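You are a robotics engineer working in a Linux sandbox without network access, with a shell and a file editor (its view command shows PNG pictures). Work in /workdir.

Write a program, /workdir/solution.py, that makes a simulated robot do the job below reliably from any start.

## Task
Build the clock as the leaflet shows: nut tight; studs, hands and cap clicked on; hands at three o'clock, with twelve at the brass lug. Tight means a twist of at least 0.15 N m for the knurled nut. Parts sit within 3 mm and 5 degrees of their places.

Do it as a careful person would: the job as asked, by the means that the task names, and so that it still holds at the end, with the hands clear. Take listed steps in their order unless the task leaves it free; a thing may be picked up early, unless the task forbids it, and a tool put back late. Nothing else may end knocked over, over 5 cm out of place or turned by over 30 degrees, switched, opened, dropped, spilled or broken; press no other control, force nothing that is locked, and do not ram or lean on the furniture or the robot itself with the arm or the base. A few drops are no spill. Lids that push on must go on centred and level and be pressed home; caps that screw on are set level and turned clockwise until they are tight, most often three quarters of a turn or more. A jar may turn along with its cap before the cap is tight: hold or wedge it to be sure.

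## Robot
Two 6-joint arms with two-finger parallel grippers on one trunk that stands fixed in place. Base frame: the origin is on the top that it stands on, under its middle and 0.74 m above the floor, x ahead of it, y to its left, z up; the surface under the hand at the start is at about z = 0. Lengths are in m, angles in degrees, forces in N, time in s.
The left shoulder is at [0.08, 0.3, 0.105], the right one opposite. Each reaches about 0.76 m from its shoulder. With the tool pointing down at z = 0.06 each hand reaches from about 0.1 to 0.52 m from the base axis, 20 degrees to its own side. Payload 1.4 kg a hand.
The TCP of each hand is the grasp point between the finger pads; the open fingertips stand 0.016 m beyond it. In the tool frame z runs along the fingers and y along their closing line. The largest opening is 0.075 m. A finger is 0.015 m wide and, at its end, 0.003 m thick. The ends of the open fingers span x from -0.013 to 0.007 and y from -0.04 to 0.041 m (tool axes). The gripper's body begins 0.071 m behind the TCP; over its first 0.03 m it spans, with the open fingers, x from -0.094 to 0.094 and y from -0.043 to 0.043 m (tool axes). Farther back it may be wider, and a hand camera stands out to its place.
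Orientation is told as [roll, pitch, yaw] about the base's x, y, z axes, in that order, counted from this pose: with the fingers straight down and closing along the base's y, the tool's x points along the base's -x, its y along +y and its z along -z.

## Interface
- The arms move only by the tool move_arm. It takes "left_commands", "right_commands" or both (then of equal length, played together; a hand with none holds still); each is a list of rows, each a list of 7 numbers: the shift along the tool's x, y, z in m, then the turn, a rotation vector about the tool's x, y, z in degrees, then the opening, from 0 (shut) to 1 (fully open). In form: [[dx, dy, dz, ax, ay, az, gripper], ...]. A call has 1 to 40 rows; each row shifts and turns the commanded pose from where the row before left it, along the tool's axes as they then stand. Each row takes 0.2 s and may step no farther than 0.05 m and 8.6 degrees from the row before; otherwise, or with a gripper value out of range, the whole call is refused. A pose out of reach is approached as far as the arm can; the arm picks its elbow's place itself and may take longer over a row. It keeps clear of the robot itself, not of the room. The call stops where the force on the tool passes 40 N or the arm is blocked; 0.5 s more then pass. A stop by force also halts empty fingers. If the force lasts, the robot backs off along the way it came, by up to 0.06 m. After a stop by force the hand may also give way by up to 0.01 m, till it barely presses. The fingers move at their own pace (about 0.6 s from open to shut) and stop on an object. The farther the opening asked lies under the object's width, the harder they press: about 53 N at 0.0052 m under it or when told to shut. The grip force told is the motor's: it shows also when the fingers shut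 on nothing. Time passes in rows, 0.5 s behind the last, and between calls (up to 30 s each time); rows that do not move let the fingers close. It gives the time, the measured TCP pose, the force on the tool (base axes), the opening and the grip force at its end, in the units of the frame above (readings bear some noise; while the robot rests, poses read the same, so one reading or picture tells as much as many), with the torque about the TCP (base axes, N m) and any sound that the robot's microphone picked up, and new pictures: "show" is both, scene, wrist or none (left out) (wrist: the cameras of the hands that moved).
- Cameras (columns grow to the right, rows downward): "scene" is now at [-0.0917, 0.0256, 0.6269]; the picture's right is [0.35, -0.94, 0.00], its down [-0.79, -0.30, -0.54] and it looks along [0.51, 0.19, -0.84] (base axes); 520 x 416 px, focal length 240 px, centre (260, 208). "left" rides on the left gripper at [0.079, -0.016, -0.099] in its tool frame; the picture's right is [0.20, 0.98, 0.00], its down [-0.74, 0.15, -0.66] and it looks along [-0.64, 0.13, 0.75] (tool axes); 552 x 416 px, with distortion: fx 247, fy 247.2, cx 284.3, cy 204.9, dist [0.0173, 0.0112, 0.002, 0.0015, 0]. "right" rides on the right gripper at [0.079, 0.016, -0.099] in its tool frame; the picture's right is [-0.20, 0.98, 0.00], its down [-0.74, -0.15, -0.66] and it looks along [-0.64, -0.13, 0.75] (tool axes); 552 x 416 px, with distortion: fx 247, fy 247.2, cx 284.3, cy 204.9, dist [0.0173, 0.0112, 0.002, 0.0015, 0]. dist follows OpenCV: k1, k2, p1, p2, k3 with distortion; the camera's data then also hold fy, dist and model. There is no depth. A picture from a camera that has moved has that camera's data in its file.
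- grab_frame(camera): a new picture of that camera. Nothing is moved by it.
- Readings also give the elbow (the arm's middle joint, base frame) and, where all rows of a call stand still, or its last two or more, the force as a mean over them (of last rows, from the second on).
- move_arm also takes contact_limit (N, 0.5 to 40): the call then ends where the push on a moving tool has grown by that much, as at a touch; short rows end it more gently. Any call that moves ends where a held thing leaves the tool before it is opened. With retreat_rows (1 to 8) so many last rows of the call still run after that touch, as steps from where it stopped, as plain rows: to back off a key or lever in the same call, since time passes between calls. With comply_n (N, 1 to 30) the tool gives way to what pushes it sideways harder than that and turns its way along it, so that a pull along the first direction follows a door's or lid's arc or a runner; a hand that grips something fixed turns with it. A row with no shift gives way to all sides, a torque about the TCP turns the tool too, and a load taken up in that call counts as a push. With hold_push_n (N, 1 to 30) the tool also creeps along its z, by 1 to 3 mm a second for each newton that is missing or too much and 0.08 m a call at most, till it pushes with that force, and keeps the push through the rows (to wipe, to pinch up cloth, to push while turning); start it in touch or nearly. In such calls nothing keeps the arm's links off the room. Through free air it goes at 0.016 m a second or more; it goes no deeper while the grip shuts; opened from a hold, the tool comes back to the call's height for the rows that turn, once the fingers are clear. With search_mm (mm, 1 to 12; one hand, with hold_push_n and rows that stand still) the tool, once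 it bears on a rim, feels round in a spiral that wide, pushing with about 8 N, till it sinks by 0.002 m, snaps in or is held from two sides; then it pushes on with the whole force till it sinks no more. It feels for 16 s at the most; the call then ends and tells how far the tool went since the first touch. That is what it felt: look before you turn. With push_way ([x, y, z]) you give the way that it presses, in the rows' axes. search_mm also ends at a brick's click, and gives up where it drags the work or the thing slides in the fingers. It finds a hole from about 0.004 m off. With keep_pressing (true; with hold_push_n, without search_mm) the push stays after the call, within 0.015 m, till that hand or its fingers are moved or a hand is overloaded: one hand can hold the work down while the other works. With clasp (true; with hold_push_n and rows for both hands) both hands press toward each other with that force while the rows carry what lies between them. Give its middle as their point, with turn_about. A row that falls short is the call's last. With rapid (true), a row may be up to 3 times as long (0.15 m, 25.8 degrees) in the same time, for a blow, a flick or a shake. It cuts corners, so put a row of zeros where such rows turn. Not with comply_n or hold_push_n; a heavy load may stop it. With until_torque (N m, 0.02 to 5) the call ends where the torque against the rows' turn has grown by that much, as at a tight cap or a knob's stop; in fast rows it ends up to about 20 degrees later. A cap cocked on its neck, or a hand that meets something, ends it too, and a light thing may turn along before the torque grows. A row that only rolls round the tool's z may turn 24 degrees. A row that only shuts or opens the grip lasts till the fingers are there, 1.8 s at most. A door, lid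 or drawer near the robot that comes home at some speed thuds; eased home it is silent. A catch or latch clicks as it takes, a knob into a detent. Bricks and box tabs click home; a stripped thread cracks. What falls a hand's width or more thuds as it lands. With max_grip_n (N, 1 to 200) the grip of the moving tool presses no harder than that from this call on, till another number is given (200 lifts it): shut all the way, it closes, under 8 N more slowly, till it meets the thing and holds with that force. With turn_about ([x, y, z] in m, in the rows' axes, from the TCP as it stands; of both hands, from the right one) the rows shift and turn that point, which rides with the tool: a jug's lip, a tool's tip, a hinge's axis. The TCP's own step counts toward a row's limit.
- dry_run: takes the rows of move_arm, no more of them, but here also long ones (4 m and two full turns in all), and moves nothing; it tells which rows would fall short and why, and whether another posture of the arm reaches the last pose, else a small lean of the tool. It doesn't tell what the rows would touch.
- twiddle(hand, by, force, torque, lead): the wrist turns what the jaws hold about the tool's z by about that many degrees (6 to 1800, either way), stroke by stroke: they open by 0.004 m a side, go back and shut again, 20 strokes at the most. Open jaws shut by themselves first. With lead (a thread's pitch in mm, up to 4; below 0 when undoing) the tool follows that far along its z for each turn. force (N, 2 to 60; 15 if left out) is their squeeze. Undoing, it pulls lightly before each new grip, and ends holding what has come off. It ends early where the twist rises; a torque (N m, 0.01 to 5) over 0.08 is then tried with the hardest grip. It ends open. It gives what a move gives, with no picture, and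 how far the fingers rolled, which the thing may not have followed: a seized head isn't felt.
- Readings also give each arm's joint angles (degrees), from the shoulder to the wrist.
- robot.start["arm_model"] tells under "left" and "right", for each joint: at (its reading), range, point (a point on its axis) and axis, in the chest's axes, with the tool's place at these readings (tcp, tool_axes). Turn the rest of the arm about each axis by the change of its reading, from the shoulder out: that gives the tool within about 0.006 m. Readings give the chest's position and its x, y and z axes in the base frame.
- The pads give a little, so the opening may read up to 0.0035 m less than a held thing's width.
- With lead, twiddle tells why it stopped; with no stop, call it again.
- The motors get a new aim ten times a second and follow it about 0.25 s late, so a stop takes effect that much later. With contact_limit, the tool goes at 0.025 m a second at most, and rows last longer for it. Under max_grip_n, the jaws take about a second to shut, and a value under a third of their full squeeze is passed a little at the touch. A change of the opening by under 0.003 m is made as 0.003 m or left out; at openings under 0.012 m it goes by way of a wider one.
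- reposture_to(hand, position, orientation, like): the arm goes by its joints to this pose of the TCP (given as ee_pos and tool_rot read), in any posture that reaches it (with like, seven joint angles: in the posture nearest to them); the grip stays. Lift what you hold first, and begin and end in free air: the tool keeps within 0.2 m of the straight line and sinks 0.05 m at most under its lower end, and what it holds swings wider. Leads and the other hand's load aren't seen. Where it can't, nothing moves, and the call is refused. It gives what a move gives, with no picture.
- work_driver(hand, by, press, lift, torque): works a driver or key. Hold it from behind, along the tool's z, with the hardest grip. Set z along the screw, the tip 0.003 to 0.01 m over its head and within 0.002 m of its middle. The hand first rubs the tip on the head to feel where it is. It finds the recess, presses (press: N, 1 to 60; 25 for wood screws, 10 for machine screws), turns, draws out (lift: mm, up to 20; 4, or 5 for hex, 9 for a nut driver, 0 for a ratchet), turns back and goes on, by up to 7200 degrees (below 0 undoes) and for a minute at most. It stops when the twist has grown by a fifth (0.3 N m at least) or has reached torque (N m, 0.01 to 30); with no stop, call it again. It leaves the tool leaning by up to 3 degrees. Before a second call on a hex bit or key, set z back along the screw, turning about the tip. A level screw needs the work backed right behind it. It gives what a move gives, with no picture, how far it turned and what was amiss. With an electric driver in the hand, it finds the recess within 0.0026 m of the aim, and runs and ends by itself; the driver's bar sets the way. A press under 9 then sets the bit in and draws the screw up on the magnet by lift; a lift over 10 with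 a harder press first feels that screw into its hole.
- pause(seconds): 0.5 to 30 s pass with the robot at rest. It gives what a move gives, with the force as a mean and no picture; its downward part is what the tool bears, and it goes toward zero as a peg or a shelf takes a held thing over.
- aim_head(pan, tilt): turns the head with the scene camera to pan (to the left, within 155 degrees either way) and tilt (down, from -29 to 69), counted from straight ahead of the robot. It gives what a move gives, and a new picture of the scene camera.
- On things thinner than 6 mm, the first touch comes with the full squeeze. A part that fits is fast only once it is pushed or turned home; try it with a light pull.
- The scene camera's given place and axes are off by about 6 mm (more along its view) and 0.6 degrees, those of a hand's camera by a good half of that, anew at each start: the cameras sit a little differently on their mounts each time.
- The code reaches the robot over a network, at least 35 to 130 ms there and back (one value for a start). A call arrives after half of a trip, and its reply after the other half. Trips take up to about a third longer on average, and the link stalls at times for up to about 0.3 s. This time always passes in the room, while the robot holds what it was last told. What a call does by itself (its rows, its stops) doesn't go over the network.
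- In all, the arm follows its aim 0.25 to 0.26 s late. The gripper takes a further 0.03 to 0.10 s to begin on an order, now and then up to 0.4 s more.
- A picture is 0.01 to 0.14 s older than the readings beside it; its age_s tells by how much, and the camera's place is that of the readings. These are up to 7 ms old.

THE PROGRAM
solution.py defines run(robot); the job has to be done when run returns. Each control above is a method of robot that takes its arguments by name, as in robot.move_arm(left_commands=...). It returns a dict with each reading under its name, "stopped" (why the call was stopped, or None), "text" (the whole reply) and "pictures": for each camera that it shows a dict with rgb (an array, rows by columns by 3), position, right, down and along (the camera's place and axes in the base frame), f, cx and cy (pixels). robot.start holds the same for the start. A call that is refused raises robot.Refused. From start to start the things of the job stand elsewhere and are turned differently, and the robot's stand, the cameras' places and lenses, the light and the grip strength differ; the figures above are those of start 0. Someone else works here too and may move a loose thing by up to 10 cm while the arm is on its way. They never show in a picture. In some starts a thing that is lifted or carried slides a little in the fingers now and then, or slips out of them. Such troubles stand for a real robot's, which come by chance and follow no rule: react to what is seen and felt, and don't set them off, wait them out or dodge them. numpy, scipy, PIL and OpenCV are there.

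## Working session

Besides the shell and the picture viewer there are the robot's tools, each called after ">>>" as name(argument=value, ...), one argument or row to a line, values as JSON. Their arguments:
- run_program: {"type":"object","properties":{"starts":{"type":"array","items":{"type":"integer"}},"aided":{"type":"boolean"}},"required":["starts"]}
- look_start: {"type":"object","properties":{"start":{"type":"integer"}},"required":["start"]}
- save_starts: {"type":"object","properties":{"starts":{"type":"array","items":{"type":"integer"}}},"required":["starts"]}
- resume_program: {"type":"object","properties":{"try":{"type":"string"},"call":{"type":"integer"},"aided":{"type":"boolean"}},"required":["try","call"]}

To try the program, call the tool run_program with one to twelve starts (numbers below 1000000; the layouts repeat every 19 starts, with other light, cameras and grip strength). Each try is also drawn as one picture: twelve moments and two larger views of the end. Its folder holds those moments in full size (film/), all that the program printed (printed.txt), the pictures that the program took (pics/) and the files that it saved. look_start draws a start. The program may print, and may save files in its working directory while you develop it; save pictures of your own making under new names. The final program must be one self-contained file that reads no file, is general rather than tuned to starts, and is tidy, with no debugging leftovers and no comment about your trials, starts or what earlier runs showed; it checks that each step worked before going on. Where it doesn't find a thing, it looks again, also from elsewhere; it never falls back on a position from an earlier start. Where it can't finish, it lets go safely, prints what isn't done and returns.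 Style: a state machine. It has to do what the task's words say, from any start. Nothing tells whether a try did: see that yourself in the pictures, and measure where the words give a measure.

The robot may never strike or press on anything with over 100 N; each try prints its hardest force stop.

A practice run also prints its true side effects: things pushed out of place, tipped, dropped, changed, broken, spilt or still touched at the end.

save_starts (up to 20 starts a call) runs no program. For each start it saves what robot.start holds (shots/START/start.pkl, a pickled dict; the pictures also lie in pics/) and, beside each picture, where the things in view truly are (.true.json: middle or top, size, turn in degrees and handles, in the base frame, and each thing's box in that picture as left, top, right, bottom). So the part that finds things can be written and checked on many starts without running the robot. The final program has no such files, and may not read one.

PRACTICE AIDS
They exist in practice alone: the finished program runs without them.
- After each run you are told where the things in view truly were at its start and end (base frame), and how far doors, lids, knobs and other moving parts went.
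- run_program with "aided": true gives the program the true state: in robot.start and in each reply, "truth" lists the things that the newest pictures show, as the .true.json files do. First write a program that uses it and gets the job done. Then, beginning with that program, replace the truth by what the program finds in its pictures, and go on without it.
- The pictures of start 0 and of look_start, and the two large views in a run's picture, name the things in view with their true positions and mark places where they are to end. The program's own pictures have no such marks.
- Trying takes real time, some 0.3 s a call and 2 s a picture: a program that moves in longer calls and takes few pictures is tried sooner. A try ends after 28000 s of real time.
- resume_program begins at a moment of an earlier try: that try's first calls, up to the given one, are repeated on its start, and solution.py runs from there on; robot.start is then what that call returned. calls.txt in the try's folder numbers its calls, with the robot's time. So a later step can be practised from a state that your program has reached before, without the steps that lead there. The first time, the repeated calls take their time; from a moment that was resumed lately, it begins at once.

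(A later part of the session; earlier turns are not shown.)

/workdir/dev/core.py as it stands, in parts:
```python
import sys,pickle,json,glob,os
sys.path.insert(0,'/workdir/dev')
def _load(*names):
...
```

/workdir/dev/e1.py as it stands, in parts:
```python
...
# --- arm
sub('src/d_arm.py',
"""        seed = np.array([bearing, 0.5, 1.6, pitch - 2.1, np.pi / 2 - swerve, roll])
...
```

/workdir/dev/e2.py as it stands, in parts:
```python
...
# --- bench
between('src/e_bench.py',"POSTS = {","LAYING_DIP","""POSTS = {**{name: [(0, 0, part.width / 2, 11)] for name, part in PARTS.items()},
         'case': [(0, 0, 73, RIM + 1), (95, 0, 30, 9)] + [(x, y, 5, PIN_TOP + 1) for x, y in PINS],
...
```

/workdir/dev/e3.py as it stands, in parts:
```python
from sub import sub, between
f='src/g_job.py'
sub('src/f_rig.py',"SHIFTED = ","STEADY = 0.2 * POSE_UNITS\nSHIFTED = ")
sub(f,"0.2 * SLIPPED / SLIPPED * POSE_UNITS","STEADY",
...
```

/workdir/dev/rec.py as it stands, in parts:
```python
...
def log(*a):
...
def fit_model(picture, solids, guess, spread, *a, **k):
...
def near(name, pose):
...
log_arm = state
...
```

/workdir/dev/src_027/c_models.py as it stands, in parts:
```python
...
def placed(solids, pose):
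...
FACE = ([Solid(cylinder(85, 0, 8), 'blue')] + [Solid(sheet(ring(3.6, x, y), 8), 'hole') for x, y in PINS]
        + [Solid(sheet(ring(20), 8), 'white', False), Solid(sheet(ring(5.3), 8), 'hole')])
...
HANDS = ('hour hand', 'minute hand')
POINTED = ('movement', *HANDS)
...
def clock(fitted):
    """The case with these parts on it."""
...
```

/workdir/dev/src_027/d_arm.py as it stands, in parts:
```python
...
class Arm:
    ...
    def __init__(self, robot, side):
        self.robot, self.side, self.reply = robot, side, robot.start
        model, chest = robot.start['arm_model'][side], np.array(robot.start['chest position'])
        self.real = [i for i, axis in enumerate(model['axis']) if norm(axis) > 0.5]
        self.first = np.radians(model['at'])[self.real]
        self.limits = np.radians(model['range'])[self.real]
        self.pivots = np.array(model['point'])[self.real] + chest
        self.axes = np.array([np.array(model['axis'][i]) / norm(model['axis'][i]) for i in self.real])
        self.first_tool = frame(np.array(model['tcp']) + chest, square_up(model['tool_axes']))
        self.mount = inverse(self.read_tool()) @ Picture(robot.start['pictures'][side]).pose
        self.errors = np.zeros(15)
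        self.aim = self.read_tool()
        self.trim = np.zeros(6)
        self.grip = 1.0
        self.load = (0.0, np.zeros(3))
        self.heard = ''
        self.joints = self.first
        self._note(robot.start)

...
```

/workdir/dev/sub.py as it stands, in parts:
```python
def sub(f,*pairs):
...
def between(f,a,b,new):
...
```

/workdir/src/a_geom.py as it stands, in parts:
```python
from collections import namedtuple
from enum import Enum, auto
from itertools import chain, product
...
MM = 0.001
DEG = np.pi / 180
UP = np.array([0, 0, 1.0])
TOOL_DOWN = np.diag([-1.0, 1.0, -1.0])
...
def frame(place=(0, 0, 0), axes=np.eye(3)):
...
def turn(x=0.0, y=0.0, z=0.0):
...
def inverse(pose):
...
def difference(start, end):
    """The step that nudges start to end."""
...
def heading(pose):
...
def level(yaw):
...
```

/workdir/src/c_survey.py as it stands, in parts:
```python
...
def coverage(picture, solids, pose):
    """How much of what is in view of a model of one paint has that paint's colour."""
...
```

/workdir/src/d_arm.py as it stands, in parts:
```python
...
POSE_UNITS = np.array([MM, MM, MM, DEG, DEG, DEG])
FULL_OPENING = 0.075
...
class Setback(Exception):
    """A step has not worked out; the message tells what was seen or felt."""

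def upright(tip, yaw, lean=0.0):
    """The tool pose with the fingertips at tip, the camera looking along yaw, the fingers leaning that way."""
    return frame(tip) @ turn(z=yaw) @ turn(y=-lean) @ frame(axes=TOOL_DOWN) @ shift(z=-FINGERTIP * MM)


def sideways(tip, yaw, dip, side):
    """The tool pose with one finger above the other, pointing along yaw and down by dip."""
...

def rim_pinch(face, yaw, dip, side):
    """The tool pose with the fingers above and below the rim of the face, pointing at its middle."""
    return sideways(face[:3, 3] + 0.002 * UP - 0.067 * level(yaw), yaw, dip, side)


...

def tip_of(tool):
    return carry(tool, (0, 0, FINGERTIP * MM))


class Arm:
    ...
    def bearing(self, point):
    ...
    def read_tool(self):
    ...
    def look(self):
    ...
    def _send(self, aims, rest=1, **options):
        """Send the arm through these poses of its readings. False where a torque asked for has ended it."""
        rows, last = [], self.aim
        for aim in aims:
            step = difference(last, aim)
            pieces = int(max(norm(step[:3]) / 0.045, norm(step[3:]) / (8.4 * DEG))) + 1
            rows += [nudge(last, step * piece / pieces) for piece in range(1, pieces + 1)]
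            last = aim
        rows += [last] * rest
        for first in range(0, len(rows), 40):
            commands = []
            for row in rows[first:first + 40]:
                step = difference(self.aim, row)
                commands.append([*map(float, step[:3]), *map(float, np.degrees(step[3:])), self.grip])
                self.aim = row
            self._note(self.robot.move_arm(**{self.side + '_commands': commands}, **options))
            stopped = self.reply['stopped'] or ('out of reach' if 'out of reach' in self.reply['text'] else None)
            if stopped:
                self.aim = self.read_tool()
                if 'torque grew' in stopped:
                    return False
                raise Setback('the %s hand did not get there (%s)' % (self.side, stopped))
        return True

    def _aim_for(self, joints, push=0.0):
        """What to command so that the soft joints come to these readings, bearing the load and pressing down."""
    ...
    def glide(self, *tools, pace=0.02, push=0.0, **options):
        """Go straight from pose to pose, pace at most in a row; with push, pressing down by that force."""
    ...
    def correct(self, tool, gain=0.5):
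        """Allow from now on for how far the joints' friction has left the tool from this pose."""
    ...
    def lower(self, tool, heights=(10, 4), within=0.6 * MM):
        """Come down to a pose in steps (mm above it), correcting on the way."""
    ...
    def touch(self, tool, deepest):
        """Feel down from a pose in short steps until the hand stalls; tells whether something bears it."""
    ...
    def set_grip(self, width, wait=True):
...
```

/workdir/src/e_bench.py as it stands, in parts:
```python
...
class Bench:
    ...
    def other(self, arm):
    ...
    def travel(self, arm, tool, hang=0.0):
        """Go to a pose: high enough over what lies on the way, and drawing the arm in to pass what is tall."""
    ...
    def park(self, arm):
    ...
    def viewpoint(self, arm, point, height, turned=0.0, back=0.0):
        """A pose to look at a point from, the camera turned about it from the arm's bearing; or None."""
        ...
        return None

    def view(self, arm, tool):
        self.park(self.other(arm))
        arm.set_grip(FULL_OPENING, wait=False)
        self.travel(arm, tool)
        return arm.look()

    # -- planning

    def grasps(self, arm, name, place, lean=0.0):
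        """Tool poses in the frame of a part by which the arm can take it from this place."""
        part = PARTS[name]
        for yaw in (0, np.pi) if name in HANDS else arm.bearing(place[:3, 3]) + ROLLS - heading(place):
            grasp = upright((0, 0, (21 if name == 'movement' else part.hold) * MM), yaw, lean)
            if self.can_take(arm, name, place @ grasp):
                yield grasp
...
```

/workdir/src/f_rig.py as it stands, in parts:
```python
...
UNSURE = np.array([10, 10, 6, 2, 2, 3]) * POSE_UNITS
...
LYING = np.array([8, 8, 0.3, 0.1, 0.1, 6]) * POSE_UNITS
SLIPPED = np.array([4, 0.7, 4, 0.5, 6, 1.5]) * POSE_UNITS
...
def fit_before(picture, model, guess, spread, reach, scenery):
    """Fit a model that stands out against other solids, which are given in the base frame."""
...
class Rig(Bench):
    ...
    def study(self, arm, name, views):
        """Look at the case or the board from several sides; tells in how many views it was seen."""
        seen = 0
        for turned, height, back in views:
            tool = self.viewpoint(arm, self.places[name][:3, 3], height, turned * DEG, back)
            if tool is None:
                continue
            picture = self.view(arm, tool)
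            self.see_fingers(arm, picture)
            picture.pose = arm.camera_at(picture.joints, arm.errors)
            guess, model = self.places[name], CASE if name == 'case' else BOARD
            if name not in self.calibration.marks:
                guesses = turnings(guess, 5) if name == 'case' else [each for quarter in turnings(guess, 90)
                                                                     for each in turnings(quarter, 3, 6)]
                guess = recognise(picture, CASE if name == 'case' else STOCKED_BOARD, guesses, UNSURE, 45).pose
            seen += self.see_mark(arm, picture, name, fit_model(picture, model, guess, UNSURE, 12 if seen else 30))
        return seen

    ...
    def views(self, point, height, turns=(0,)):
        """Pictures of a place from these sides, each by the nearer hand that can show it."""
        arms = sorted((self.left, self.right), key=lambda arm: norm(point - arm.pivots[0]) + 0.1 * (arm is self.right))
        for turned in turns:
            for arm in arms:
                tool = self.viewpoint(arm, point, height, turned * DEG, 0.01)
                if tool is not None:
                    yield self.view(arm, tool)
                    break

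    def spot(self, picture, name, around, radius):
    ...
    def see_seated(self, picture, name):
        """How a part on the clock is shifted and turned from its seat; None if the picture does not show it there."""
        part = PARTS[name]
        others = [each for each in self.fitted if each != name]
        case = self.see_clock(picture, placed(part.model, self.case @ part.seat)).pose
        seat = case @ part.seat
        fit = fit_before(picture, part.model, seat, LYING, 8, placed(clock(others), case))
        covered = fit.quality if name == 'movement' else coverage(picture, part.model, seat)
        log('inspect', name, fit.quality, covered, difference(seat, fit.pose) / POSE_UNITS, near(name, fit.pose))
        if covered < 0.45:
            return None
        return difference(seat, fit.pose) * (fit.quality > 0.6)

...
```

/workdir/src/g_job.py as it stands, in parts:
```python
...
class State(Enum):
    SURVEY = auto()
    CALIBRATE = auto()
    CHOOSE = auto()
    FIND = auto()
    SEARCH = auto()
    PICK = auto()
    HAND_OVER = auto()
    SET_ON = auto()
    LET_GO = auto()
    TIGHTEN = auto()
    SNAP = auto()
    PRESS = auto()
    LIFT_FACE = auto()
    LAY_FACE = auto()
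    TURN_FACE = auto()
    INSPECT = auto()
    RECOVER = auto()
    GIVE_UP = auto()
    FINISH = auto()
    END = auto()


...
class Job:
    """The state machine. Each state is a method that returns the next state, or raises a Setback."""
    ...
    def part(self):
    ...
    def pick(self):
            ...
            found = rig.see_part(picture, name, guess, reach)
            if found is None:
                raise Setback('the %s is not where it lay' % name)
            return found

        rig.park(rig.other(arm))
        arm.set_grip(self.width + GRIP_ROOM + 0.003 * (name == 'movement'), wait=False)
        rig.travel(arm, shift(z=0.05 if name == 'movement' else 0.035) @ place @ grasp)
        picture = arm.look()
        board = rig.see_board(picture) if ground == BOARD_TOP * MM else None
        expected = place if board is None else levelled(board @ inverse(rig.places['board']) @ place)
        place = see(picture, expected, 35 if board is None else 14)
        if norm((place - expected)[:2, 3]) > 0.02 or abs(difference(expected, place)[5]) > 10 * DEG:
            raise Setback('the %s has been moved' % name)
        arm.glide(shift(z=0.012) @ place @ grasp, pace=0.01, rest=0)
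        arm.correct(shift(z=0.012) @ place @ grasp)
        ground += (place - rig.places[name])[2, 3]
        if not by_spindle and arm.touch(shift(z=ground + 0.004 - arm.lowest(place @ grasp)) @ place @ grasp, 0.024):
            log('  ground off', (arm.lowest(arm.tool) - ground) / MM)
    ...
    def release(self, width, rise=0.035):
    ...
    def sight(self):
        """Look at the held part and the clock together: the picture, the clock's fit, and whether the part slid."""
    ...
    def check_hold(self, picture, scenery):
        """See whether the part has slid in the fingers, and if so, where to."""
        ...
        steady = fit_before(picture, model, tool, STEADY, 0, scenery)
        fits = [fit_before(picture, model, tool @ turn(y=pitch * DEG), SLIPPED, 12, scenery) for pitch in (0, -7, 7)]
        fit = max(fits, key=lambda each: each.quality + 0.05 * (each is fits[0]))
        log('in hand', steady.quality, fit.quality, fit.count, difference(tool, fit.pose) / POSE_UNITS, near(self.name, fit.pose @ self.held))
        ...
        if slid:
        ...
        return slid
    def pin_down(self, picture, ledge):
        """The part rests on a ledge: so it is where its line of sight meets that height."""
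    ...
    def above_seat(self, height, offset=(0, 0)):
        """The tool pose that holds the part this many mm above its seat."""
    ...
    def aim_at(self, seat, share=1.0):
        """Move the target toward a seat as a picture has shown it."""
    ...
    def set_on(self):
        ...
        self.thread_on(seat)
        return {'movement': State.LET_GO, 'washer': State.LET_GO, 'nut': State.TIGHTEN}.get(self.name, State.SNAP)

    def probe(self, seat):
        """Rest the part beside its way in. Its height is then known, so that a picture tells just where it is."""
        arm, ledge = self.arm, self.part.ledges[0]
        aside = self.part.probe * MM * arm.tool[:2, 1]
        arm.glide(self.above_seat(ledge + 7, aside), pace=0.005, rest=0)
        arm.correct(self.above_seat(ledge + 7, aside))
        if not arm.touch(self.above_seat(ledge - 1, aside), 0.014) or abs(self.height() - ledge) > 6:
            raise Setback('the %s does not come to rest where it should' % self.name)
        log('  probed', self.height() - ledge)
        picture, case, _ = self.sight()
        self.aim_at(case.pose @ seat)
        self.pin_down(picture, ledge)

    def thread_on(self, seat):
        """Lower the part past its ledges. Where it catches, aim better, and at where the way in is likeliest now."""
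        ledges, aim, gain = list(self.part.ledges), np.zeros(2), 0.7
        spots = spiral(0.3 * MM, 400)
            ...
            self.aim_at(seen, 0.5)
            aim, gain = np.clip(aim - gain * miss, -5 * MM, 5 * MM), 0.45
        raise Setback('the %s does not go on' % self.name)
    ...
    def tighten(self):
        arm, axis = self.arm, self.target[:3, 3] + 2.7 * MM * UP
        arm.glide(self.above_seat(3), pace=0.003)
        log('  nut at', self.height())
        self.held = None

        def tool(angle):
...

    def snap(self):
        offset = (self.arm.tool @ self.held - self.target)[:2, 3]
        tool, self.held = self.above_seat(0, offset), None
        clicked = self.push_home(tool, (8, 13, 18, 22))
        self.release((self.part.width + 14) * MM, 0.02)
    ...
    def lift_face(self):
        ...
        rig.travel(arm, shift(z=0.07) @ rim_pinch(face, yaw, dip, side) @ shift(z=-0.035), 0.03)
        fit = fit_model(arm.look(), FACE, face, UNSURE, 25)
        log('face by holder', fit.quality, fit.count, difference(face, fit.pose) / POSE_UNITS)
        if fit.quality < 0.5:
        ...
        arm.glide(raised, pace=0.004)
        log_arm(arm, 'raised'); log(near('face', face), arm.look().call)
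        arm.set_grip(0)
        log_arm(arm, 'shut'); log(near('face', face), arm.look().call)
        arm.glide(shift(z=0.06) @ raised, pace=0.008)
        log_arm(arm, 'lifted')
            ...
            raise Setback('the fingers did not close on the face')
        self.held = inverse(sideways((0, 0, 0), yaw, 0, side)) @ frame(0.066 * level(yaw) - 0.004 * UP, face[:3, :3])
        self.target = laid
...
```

```bash
cd /workdir && python - <<'E'
import sys; sys.path.insert(0,'/workdir/dev')
from sub import *
between('src/d_arm.py','def rim_pinch','def tip_of','''def rim_pinch(face, yaw, dip, side, opening=32 * MM):
    """The tool pose with the fingers above and below the rim of the face, pointing at its middle."""
    radius, height = 69 * MM - opening / 2 * np.sin(dip), (4 - 8 * np.tan(dip)) * MM
    return sideways(face[:3, 3] + height * UP - radius * level(yaw), yaw, dip, side)


def rim_raised(face, yaw, dip, side):
    """The same with the rim raised and the hand more level, so that the fingers lie flat on the tipped face."""
    raised = frame(0.002 * level(yaw) + 0.028 * UP) @ face
    return rim_pinch(raised, yaw, max(dip - 11 * DEG, 12 * DEG), side, 18 * MM)


''')
f='src/g_job.py'
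sub(f,"""        log_arm(arm, 'raised'); log(near('face', face), arm.look().call)
""","","""        log_arm(arm, 'shut'); log(near('face', face), arm.look().call)
""","","frame(0.066 * level(yaw) - 0.004 * UP, face[:3, :3])","frame(0.069 * level(yaw) - 0.004 * UP, face[:3, :3])",
"""        fit = fit_model(arm.look(), FACE, face, UNSURE, 25)
""","""        picture = arm.look()
        fit = max((fit_model(picture, FACE, face, UNSURE, reach) for reach in (25, 12, 0)), key=lambda each: each.quality)
""",
"""        fits = [fit_before(picture, model, tool @ turn(y=pitch * DEG), SLIPPED, 12, scenery) for pitch in (0, -7, 7)]
""","""        turns = [(0, 0), (-7, 0), (7, 0)]
        if self.name in POINTED and steady.quality < 0.7:
            turns += [(0, side * yaw) for yaw in (5, 10, 15, 20, 25) for side in (-1, 1)]
        fits = [fit_before(picture, model, tool @ turn(0, *np.radians(each)), SLIPPED, 12, scenery) for each in turns]
""",
"aim, gain = np.clip(aim - gain * miss, -5 * MM, 5 * MM), 0.45","aim, gain = np.clip(aim - gain * miss, -9 * MM, 9 * MM), 0.45",
"""        arm, axis = self.arm, self.target[:3, 3] + 2.7 * MM * UP
        arm.glide(self.above_seat(3), pace=0.003)
        log('  nut at', self.height())
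        self.held = None
""","""        arm, axis = self.arm, self.target[:3, 3] + 4 * MM * UP
        if self.held is None:
            arm.set_grip(0.036)
            self.rig.travel(arm, upright(axis + 0.035 * UP, arm.bearing(axis)))
            arm.lower(upright(axis, arm.bearing(axis)), within=MM)
        else:
            axis[2] = tip_of(self.above_seat(1.3))[2]
            arm.glide(self.above_seat(3), pace=0.003)
            log('  nut at', self.height(), 'axis', axis / MM)
        self.held = None
""")
between(f,"        arm, ledge = self.arm, self.part.ledges[0]","    def thread_on",'''        arm, ledge = self.arm, self.part.ledges[0]
        for side in (1, -1):
            aside = side * self.part.probe * MM * arm.tool[:2, 1]
            arm.lower(self.above_seat(ledge + 6, aside), (3,), 1.2 * MM)
            if arm.touch(self.above_seat(ledge, aside), 0.014) and -1.5 < self.height() - ledge < 5.5:
                log('  probed', self.height() - ledge)
                picture, case, _ = self.sight()
                self.aim_at(case.pose @ seat)
                return self.pin_down(picture, ledge)
            log('  PROBE MISSED', self.height() - ledge)
            arm.glide(self.above_seat(ledge + 9, aside), pace=0.005)
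        raise Setback('the %s does not come to rest where it should' % self.name)

''')
sub('src/f_rig.py',"""        fit = fit_before(picture, part.model, seat, LYING, 8, placed(clock(others), case))
        covered = fit.quality if name == 'movement' else coverage(picture, part.model, seat)
""","""        fit = max((fit_before(picture, part.model, guess, LYING, 8, placed(clock(others), case))
                   for guess in (turnings(seat, 8, 40) if name in HANDS else [seat])), key=lambda each: each.quality)
        covered = fit.quality - 0.15 if name in POINTED else coverage(picture, part.model, seat)
""")
E
cat > dev/x10.py <<'E'
def _x(self):
    arm=self.arm; rig=self.rig; self.name='hour hand'
    seat=rig.case@self.part.seat
    off=rig.see_seated(arm.look(),self.name); log('off',off/POSE_UNITS)
    arm.set_grip(0.032)
    def tool(a): return seat@upright((0,0,1.5*MM),a)
    arm.lower(tool(off[5]),(20,10,4)); arm.set_grip(0); log_arm(arm,'grip')
    for a in np.arange(off[5],-2*DEG,-3*DEG):
        arm.glide(tool(a)); log_arm(arm,'turn %.1f -> %.1f'%(a/DEG,heading(inverse(seat)@arm.tool@frame(axes=TOOL_DOWN))/DEG)); arm.look(); log(near(self.name,seat))
        if abs(arm.reply['left_ft_torque'][2])>0.2: break
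    self.release(0.032,0.04)
    log(rig.see_seated(arm.look(),self.name)/POSE_UNITS)
    return State.END
Job.choose=_x
E
sed -i "s/^        self.heard = ''//" src/d_arm.py; RESUME=/workdir/runs/028_start17/ck_578_CHOOSE.pkl dev/build.sh dev/x10.py
```

```text
(no output)
```

>>> resume_program(
  try="028_start17",
  call=578,
  aided=true,
)

```text
start 17: the program ran to its end; ended at 901 s after 20 calls; force stops 0; side effects: none; picture: runs/031_start17/film.png
truly, at the start (base frame, m): clock movement middle [0.405, -0.12, 0.027], turned -138.0 degrees; poured clock face middle [0.265, 0.317, 0.034], turned -78.0 degrees; washer middle [0.317, -0.104, 0.018], turned -91.0 degrees; knurled nut middle [0.316, -0.164, 0.019], turned -91.0 degrees; hour hand middle [0.277, -0.111, 0.019], turned -91.0 degrees; minute hand middle [0.236, -0.193, 0.019], turned -1.0 degrees; long frame rail middle [0.332, 0.455, 0.011], turned 0.0 degrees; clock leaflet middle [0.608, 0.203, 0.133], turned -102.0 degrees; peg board middle [0.258, -0.163, 0.01], turned -91.0 degrees; clock case middle [0.357, 0.1, 0.021], turned -90.0 degrees; short frame rail middle [0.332, 0.504, 0.011], turned 0.0 degrees; long frame rail middle [0.332, 0.553, 0.011], turned 0.0 degrees; short frame rail middle [0.332, 0.602, 0.011], turned 0.0 degrees
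truly, at the end (base frame, m): clock movement middle [0.332, 0.102, 0.037], turned -92.0 degrees; poured clock face middle [0.337, 0.102, 0.03], turned -92.0 degrees; washer middle [0.337, 0.102, 0.035], turned -104.0 degrees; knurled nut middle [0.336, 0.102, 0.04], turned -23.0 degrees; hour stud middle [0.4, 0.1, 0.04], turned -51.0 degrees; hour stud middle [0.335, 0.038, 0.04], turned -107.0 degrees; hour stud middle [0.272, 0.104, 0.04], turned -41.0 degrees; hour stud middle [0.338, 0.166, 0.04], turned -43.0 degrees; hour hand middle [0.34, 0.085, 0.048], turned -78.0 degrees; minute hand middle [0.235, -0.193, 0.019], turned -1.0 degrees; centre cap middle [0.315, -0.224, 0.021], turned -91.0 degrees; clock case middle [0.356, 0.101, 0.021], turned -91.0 degrees; peg board middle [0.257, -0.163, 0.01], turned -91.0 degrees; drying puck middle [0.265, 0.313, 0.015], turned -97.0 degrees; clock leaflet middle [0.608, 0.203, 0.133], turned -102.0 degrees; long frame rail middle [0.332, 0.455, 0.011], turned 0.0 degrees
Traceback (most recent call last):
  File "solution.py", line 1931, in run
    job, st, _BASE[0], known = _U(open(RESUME, 'rb')).load(); ROBOT.truth = {**known, **ROBOT.truth}; job.run(State[st])
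                                                                                                      ~~~~~~~^^^^^^^^^^^
  File "solution.py", line 1353, in run
    print('Not done: %s. Not fitted: %s.' % (self.setbacks[-1], ', '.join(missing)))
                                             ~~~~~~~~~~~~~^^^^
IndexError: list index out of range
```

```bash
cd /workdir && grep -v -e settle -e travel runs/031_start17/log.txt | cut -c1-170 | head -30
```

```text
[578] ===== CHOOSE hour hand t=884
[579] clock 0.82 [-0.17  0.88 -0.68  0.33  0.3   0.4 ] T<[356. 101.  21.] -91.0 0 [ 0. 41.]>
[579] inspect hour hand 0.85 0.70 [-0.18 -0.42  0.01  0.   -0.   14.43] T<[340.  85.  48.] -77.0 0 [45. 51.]>
[579] off [-0.18 -0.42  0.01  0.   -0.   14.43]
[588] grip left tip [338.5 102.1  46.6] F [-0.3, 0.4, -0.9] T [-0.01, 0.01, 0.0] open 14.8 59.80
[589] turn 14.4 -> 14.5 left tip [338.5 102.1  46.6] F [-0.7, 0.4, 0.3] T [0.02, 0.0, -0.05] open 14.8 60.40
[590] T<[340.  86.  48.] -77.0 0 [45. 51.]>
[591] turn 11.4 -> 12.8 left tip [337.7 101.1  46.6] F [-0.2, -0.2, -0.4] T [-0.03, -0.03, 0.18] open 14.8 59.90
[592] T<[340.  85.  47.] -79.0 0 [44. 51.]>
[593] turn 8.4 -> 10.6 left tip [338.2 101.5  46.6] F [0.9, -1.3, 1.9] T [0.03, 0.0, 0.31] open 14.8 59.90
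[594] T<[340.  85.  48.] -79.0 0 [45. 51.]>
[598] clock 0.80 [-0.6  -0.13 -0.39 -0.09  0.22 -0.48] T<[356. 101.  21.] -91.0 0 [ 0. 41.]>
[598] inspect hour hand 0.90 0.75 [ 0.1  -0.19  0.02 -0.   -0.   14.33] T<[340.  85.  48.] -78.0 0 [45. 51.]>
[598] [ 0.1  -0.19  0.02 -0.   -0.   14.33]
[598] Traceback (most recent call last):
  File "solution.py", line 1931, in run
    job, st, _BASE[0], known = _U(open(RESUME, 'rb')).load(); ROBOT.truth = {**known, **ROBOT.truth}; job.run(State[st])
                                                                                                      ~~~~~~~^^^^^^^^^^^
  File "solution.py", line 1353, in run
    print('Not done: %s. Not fitted: %s.' % (self.setbacks[-1], ', '.join(missing)))
                                             ~~~~~~~~~~~~~^^^^
IndexError: list index out of range
```

```bash
cd /workdir && python - <<'E'
import sys; sys.path.insert(0,'/workdir/dev')
from sub import *
f='src/g_job.py'
sub(f,"""    def snap(self):
        offset = (self.arm.tool @ self.held - self.target)[:2, 3]
        tool, self.held = self.above_seat(0, offset), None
""","""    def point_hand(self):
        \"\"\"Turn a hand that sits loose on its spindle until it points right: once it has clicked on, it is fast.\"\"\"
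        arm = self.arm
        for _ in range(6):
            self.aim_at(self.sight()[1].pose @ self.part.seat)
            off = difference(self.target, arm.tool @ self.held)
            log('  pointing', off / POSE_UNITS)
            if abs(off[5]) < 1.2 * DEG:
                return State.SNAP
            tool = self.above_seat(self.height(), (arm.tool @ self.held - self.target)[:2, 3])
            arm.correct(tool)
            arm.glide(tool, pace=0.003)
        raise Setback('the %s does not point where it should' % self.name)

    def snap(self):
        offset = (self.arm.tool @ self.held - self.target)[:2, 3]
        tool, self.held = self.above_seat(0, offset), None
""","    SNAP = auto()\n","    POINT_HAND = auto()\n    SNAP = auto()\n",
"""        return {'movement': State.LET_GO, 'washer': State.LET_GO, 'nut': State.TIGHTEN}.get(self.name, State.SNAP)
""","""        return {'movement': State.LET_GO, 'washer': State.LET_GO, 'nut': State.TIGHTEN,
                'hour hand': State.POINT_HAND, 'minute hand': State.POINT_HAND}.get(self.name, State.SNAP)
""","""            print('Not done: %s. Not fitted: %s.' % (self.setbacks[-1], ', '.join(missing)))
""","""            print('Not fitted: %s. What went wrong: %s.' % (', '.join(missing), '; '.join(dict.fromkeys(self.setbacks))))
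""")
sub('src/f_rig.py',"""                tool = self.viewpoint(arm, point, height, turned * DEG, 0.01)
                if tool is not None:
                    yield self.view(arm, tool)
                    break
""","""                picture = self.view(arm, point, height, turned * DEG, 0.01)
                if picture is not None:
                    yield picture
                    break
""","""            tool = self.viewpoint(arm, self.places[name][:3, 3], height, turned * DEG, back)
            if tool is None:
                continue
            picture = self.view(arm, tool)
""","""            picture = self.view(arm, self.places[name][:3, 3], height, turned * DEG, back)
            if picture is None:
                continue
""")
between('src/e_bench.py',"    def view(self","    # -- planning",'''    def view(self, arm, point, height, turned, back):
        """A picture of a point from such a viewpoint, or None where the arm cannot get there."""
        tool = self.viewpoint(arm, point, height, turned, back)
        if tool is None:
            return None
        self.park(self.other(arm))
        arm.set_grip(FULL_OPENING, wait=False)
        with suppress(OutOfReach):
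            self.travel(arm, tool)
        return arm.look()

''')
sub('src/a_geom.py',"from enum import","from contextlib import suppress\nfrom enum import")
sub('src/d_arm.py','''def upright(''','''class OutOfReach(Setback):
    """An arm has not gone all the way to a pose."""


def upright(''',"""            stopped = self.reply['stopped'] or ('out of reach' if 'out of reach' in self.reply['text'] else None)
            if stopped:
                self.aim = self.read_tool()
                if 'torque grew' in stopped:
                    return False
                raise Setback('the %s hand did not get there (%s)' % (self.side, stopped))
""","""            stopped = self.reply['stopped']
            if stopped or 'out of reach' in self.reply['text']:
                self.aim = self.read_tool()
                if not stopped:
                    raise OutOfReach('the %s hand cannot reach the place' % self.side)
                if 'torque grew' not in stopped:
                    raise Setback('the %s hand was %s' % (self.side, stopped.split(';')[0]))
                return False
""")
E
grep -B2 -A1 "SETBACK cap the left" runs/028_start1/log.txt | cut -c1-400; dev/build.sh; cat > dev/ov.sh <<'E'
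#!/bin/bash
for d in /workdir/runs/$1*; do echo "== $(basename $d) $(grep -c ' caught ' $d/log.txt) pecks"; grep -e SETBACK -e Traceback -e "= PRESS" -e leant -e TRUTH -e MISSED $d/log.txt | cut -c1-150; done
E
chmod +x dev/ov.sh
```

```text
[601] travel left via 1 room 0.00 height 46.00
[602]   ~ move_arm left hand out of reach, approached as far as the arm can: row 33 (row 33: the arm would meet the robot's body; short by 0.004 m and 0.0 degrees)
[602] SETBACK cap the left hand did not get there (out of reach)
[602] ===== RECOVER cap t=864
```

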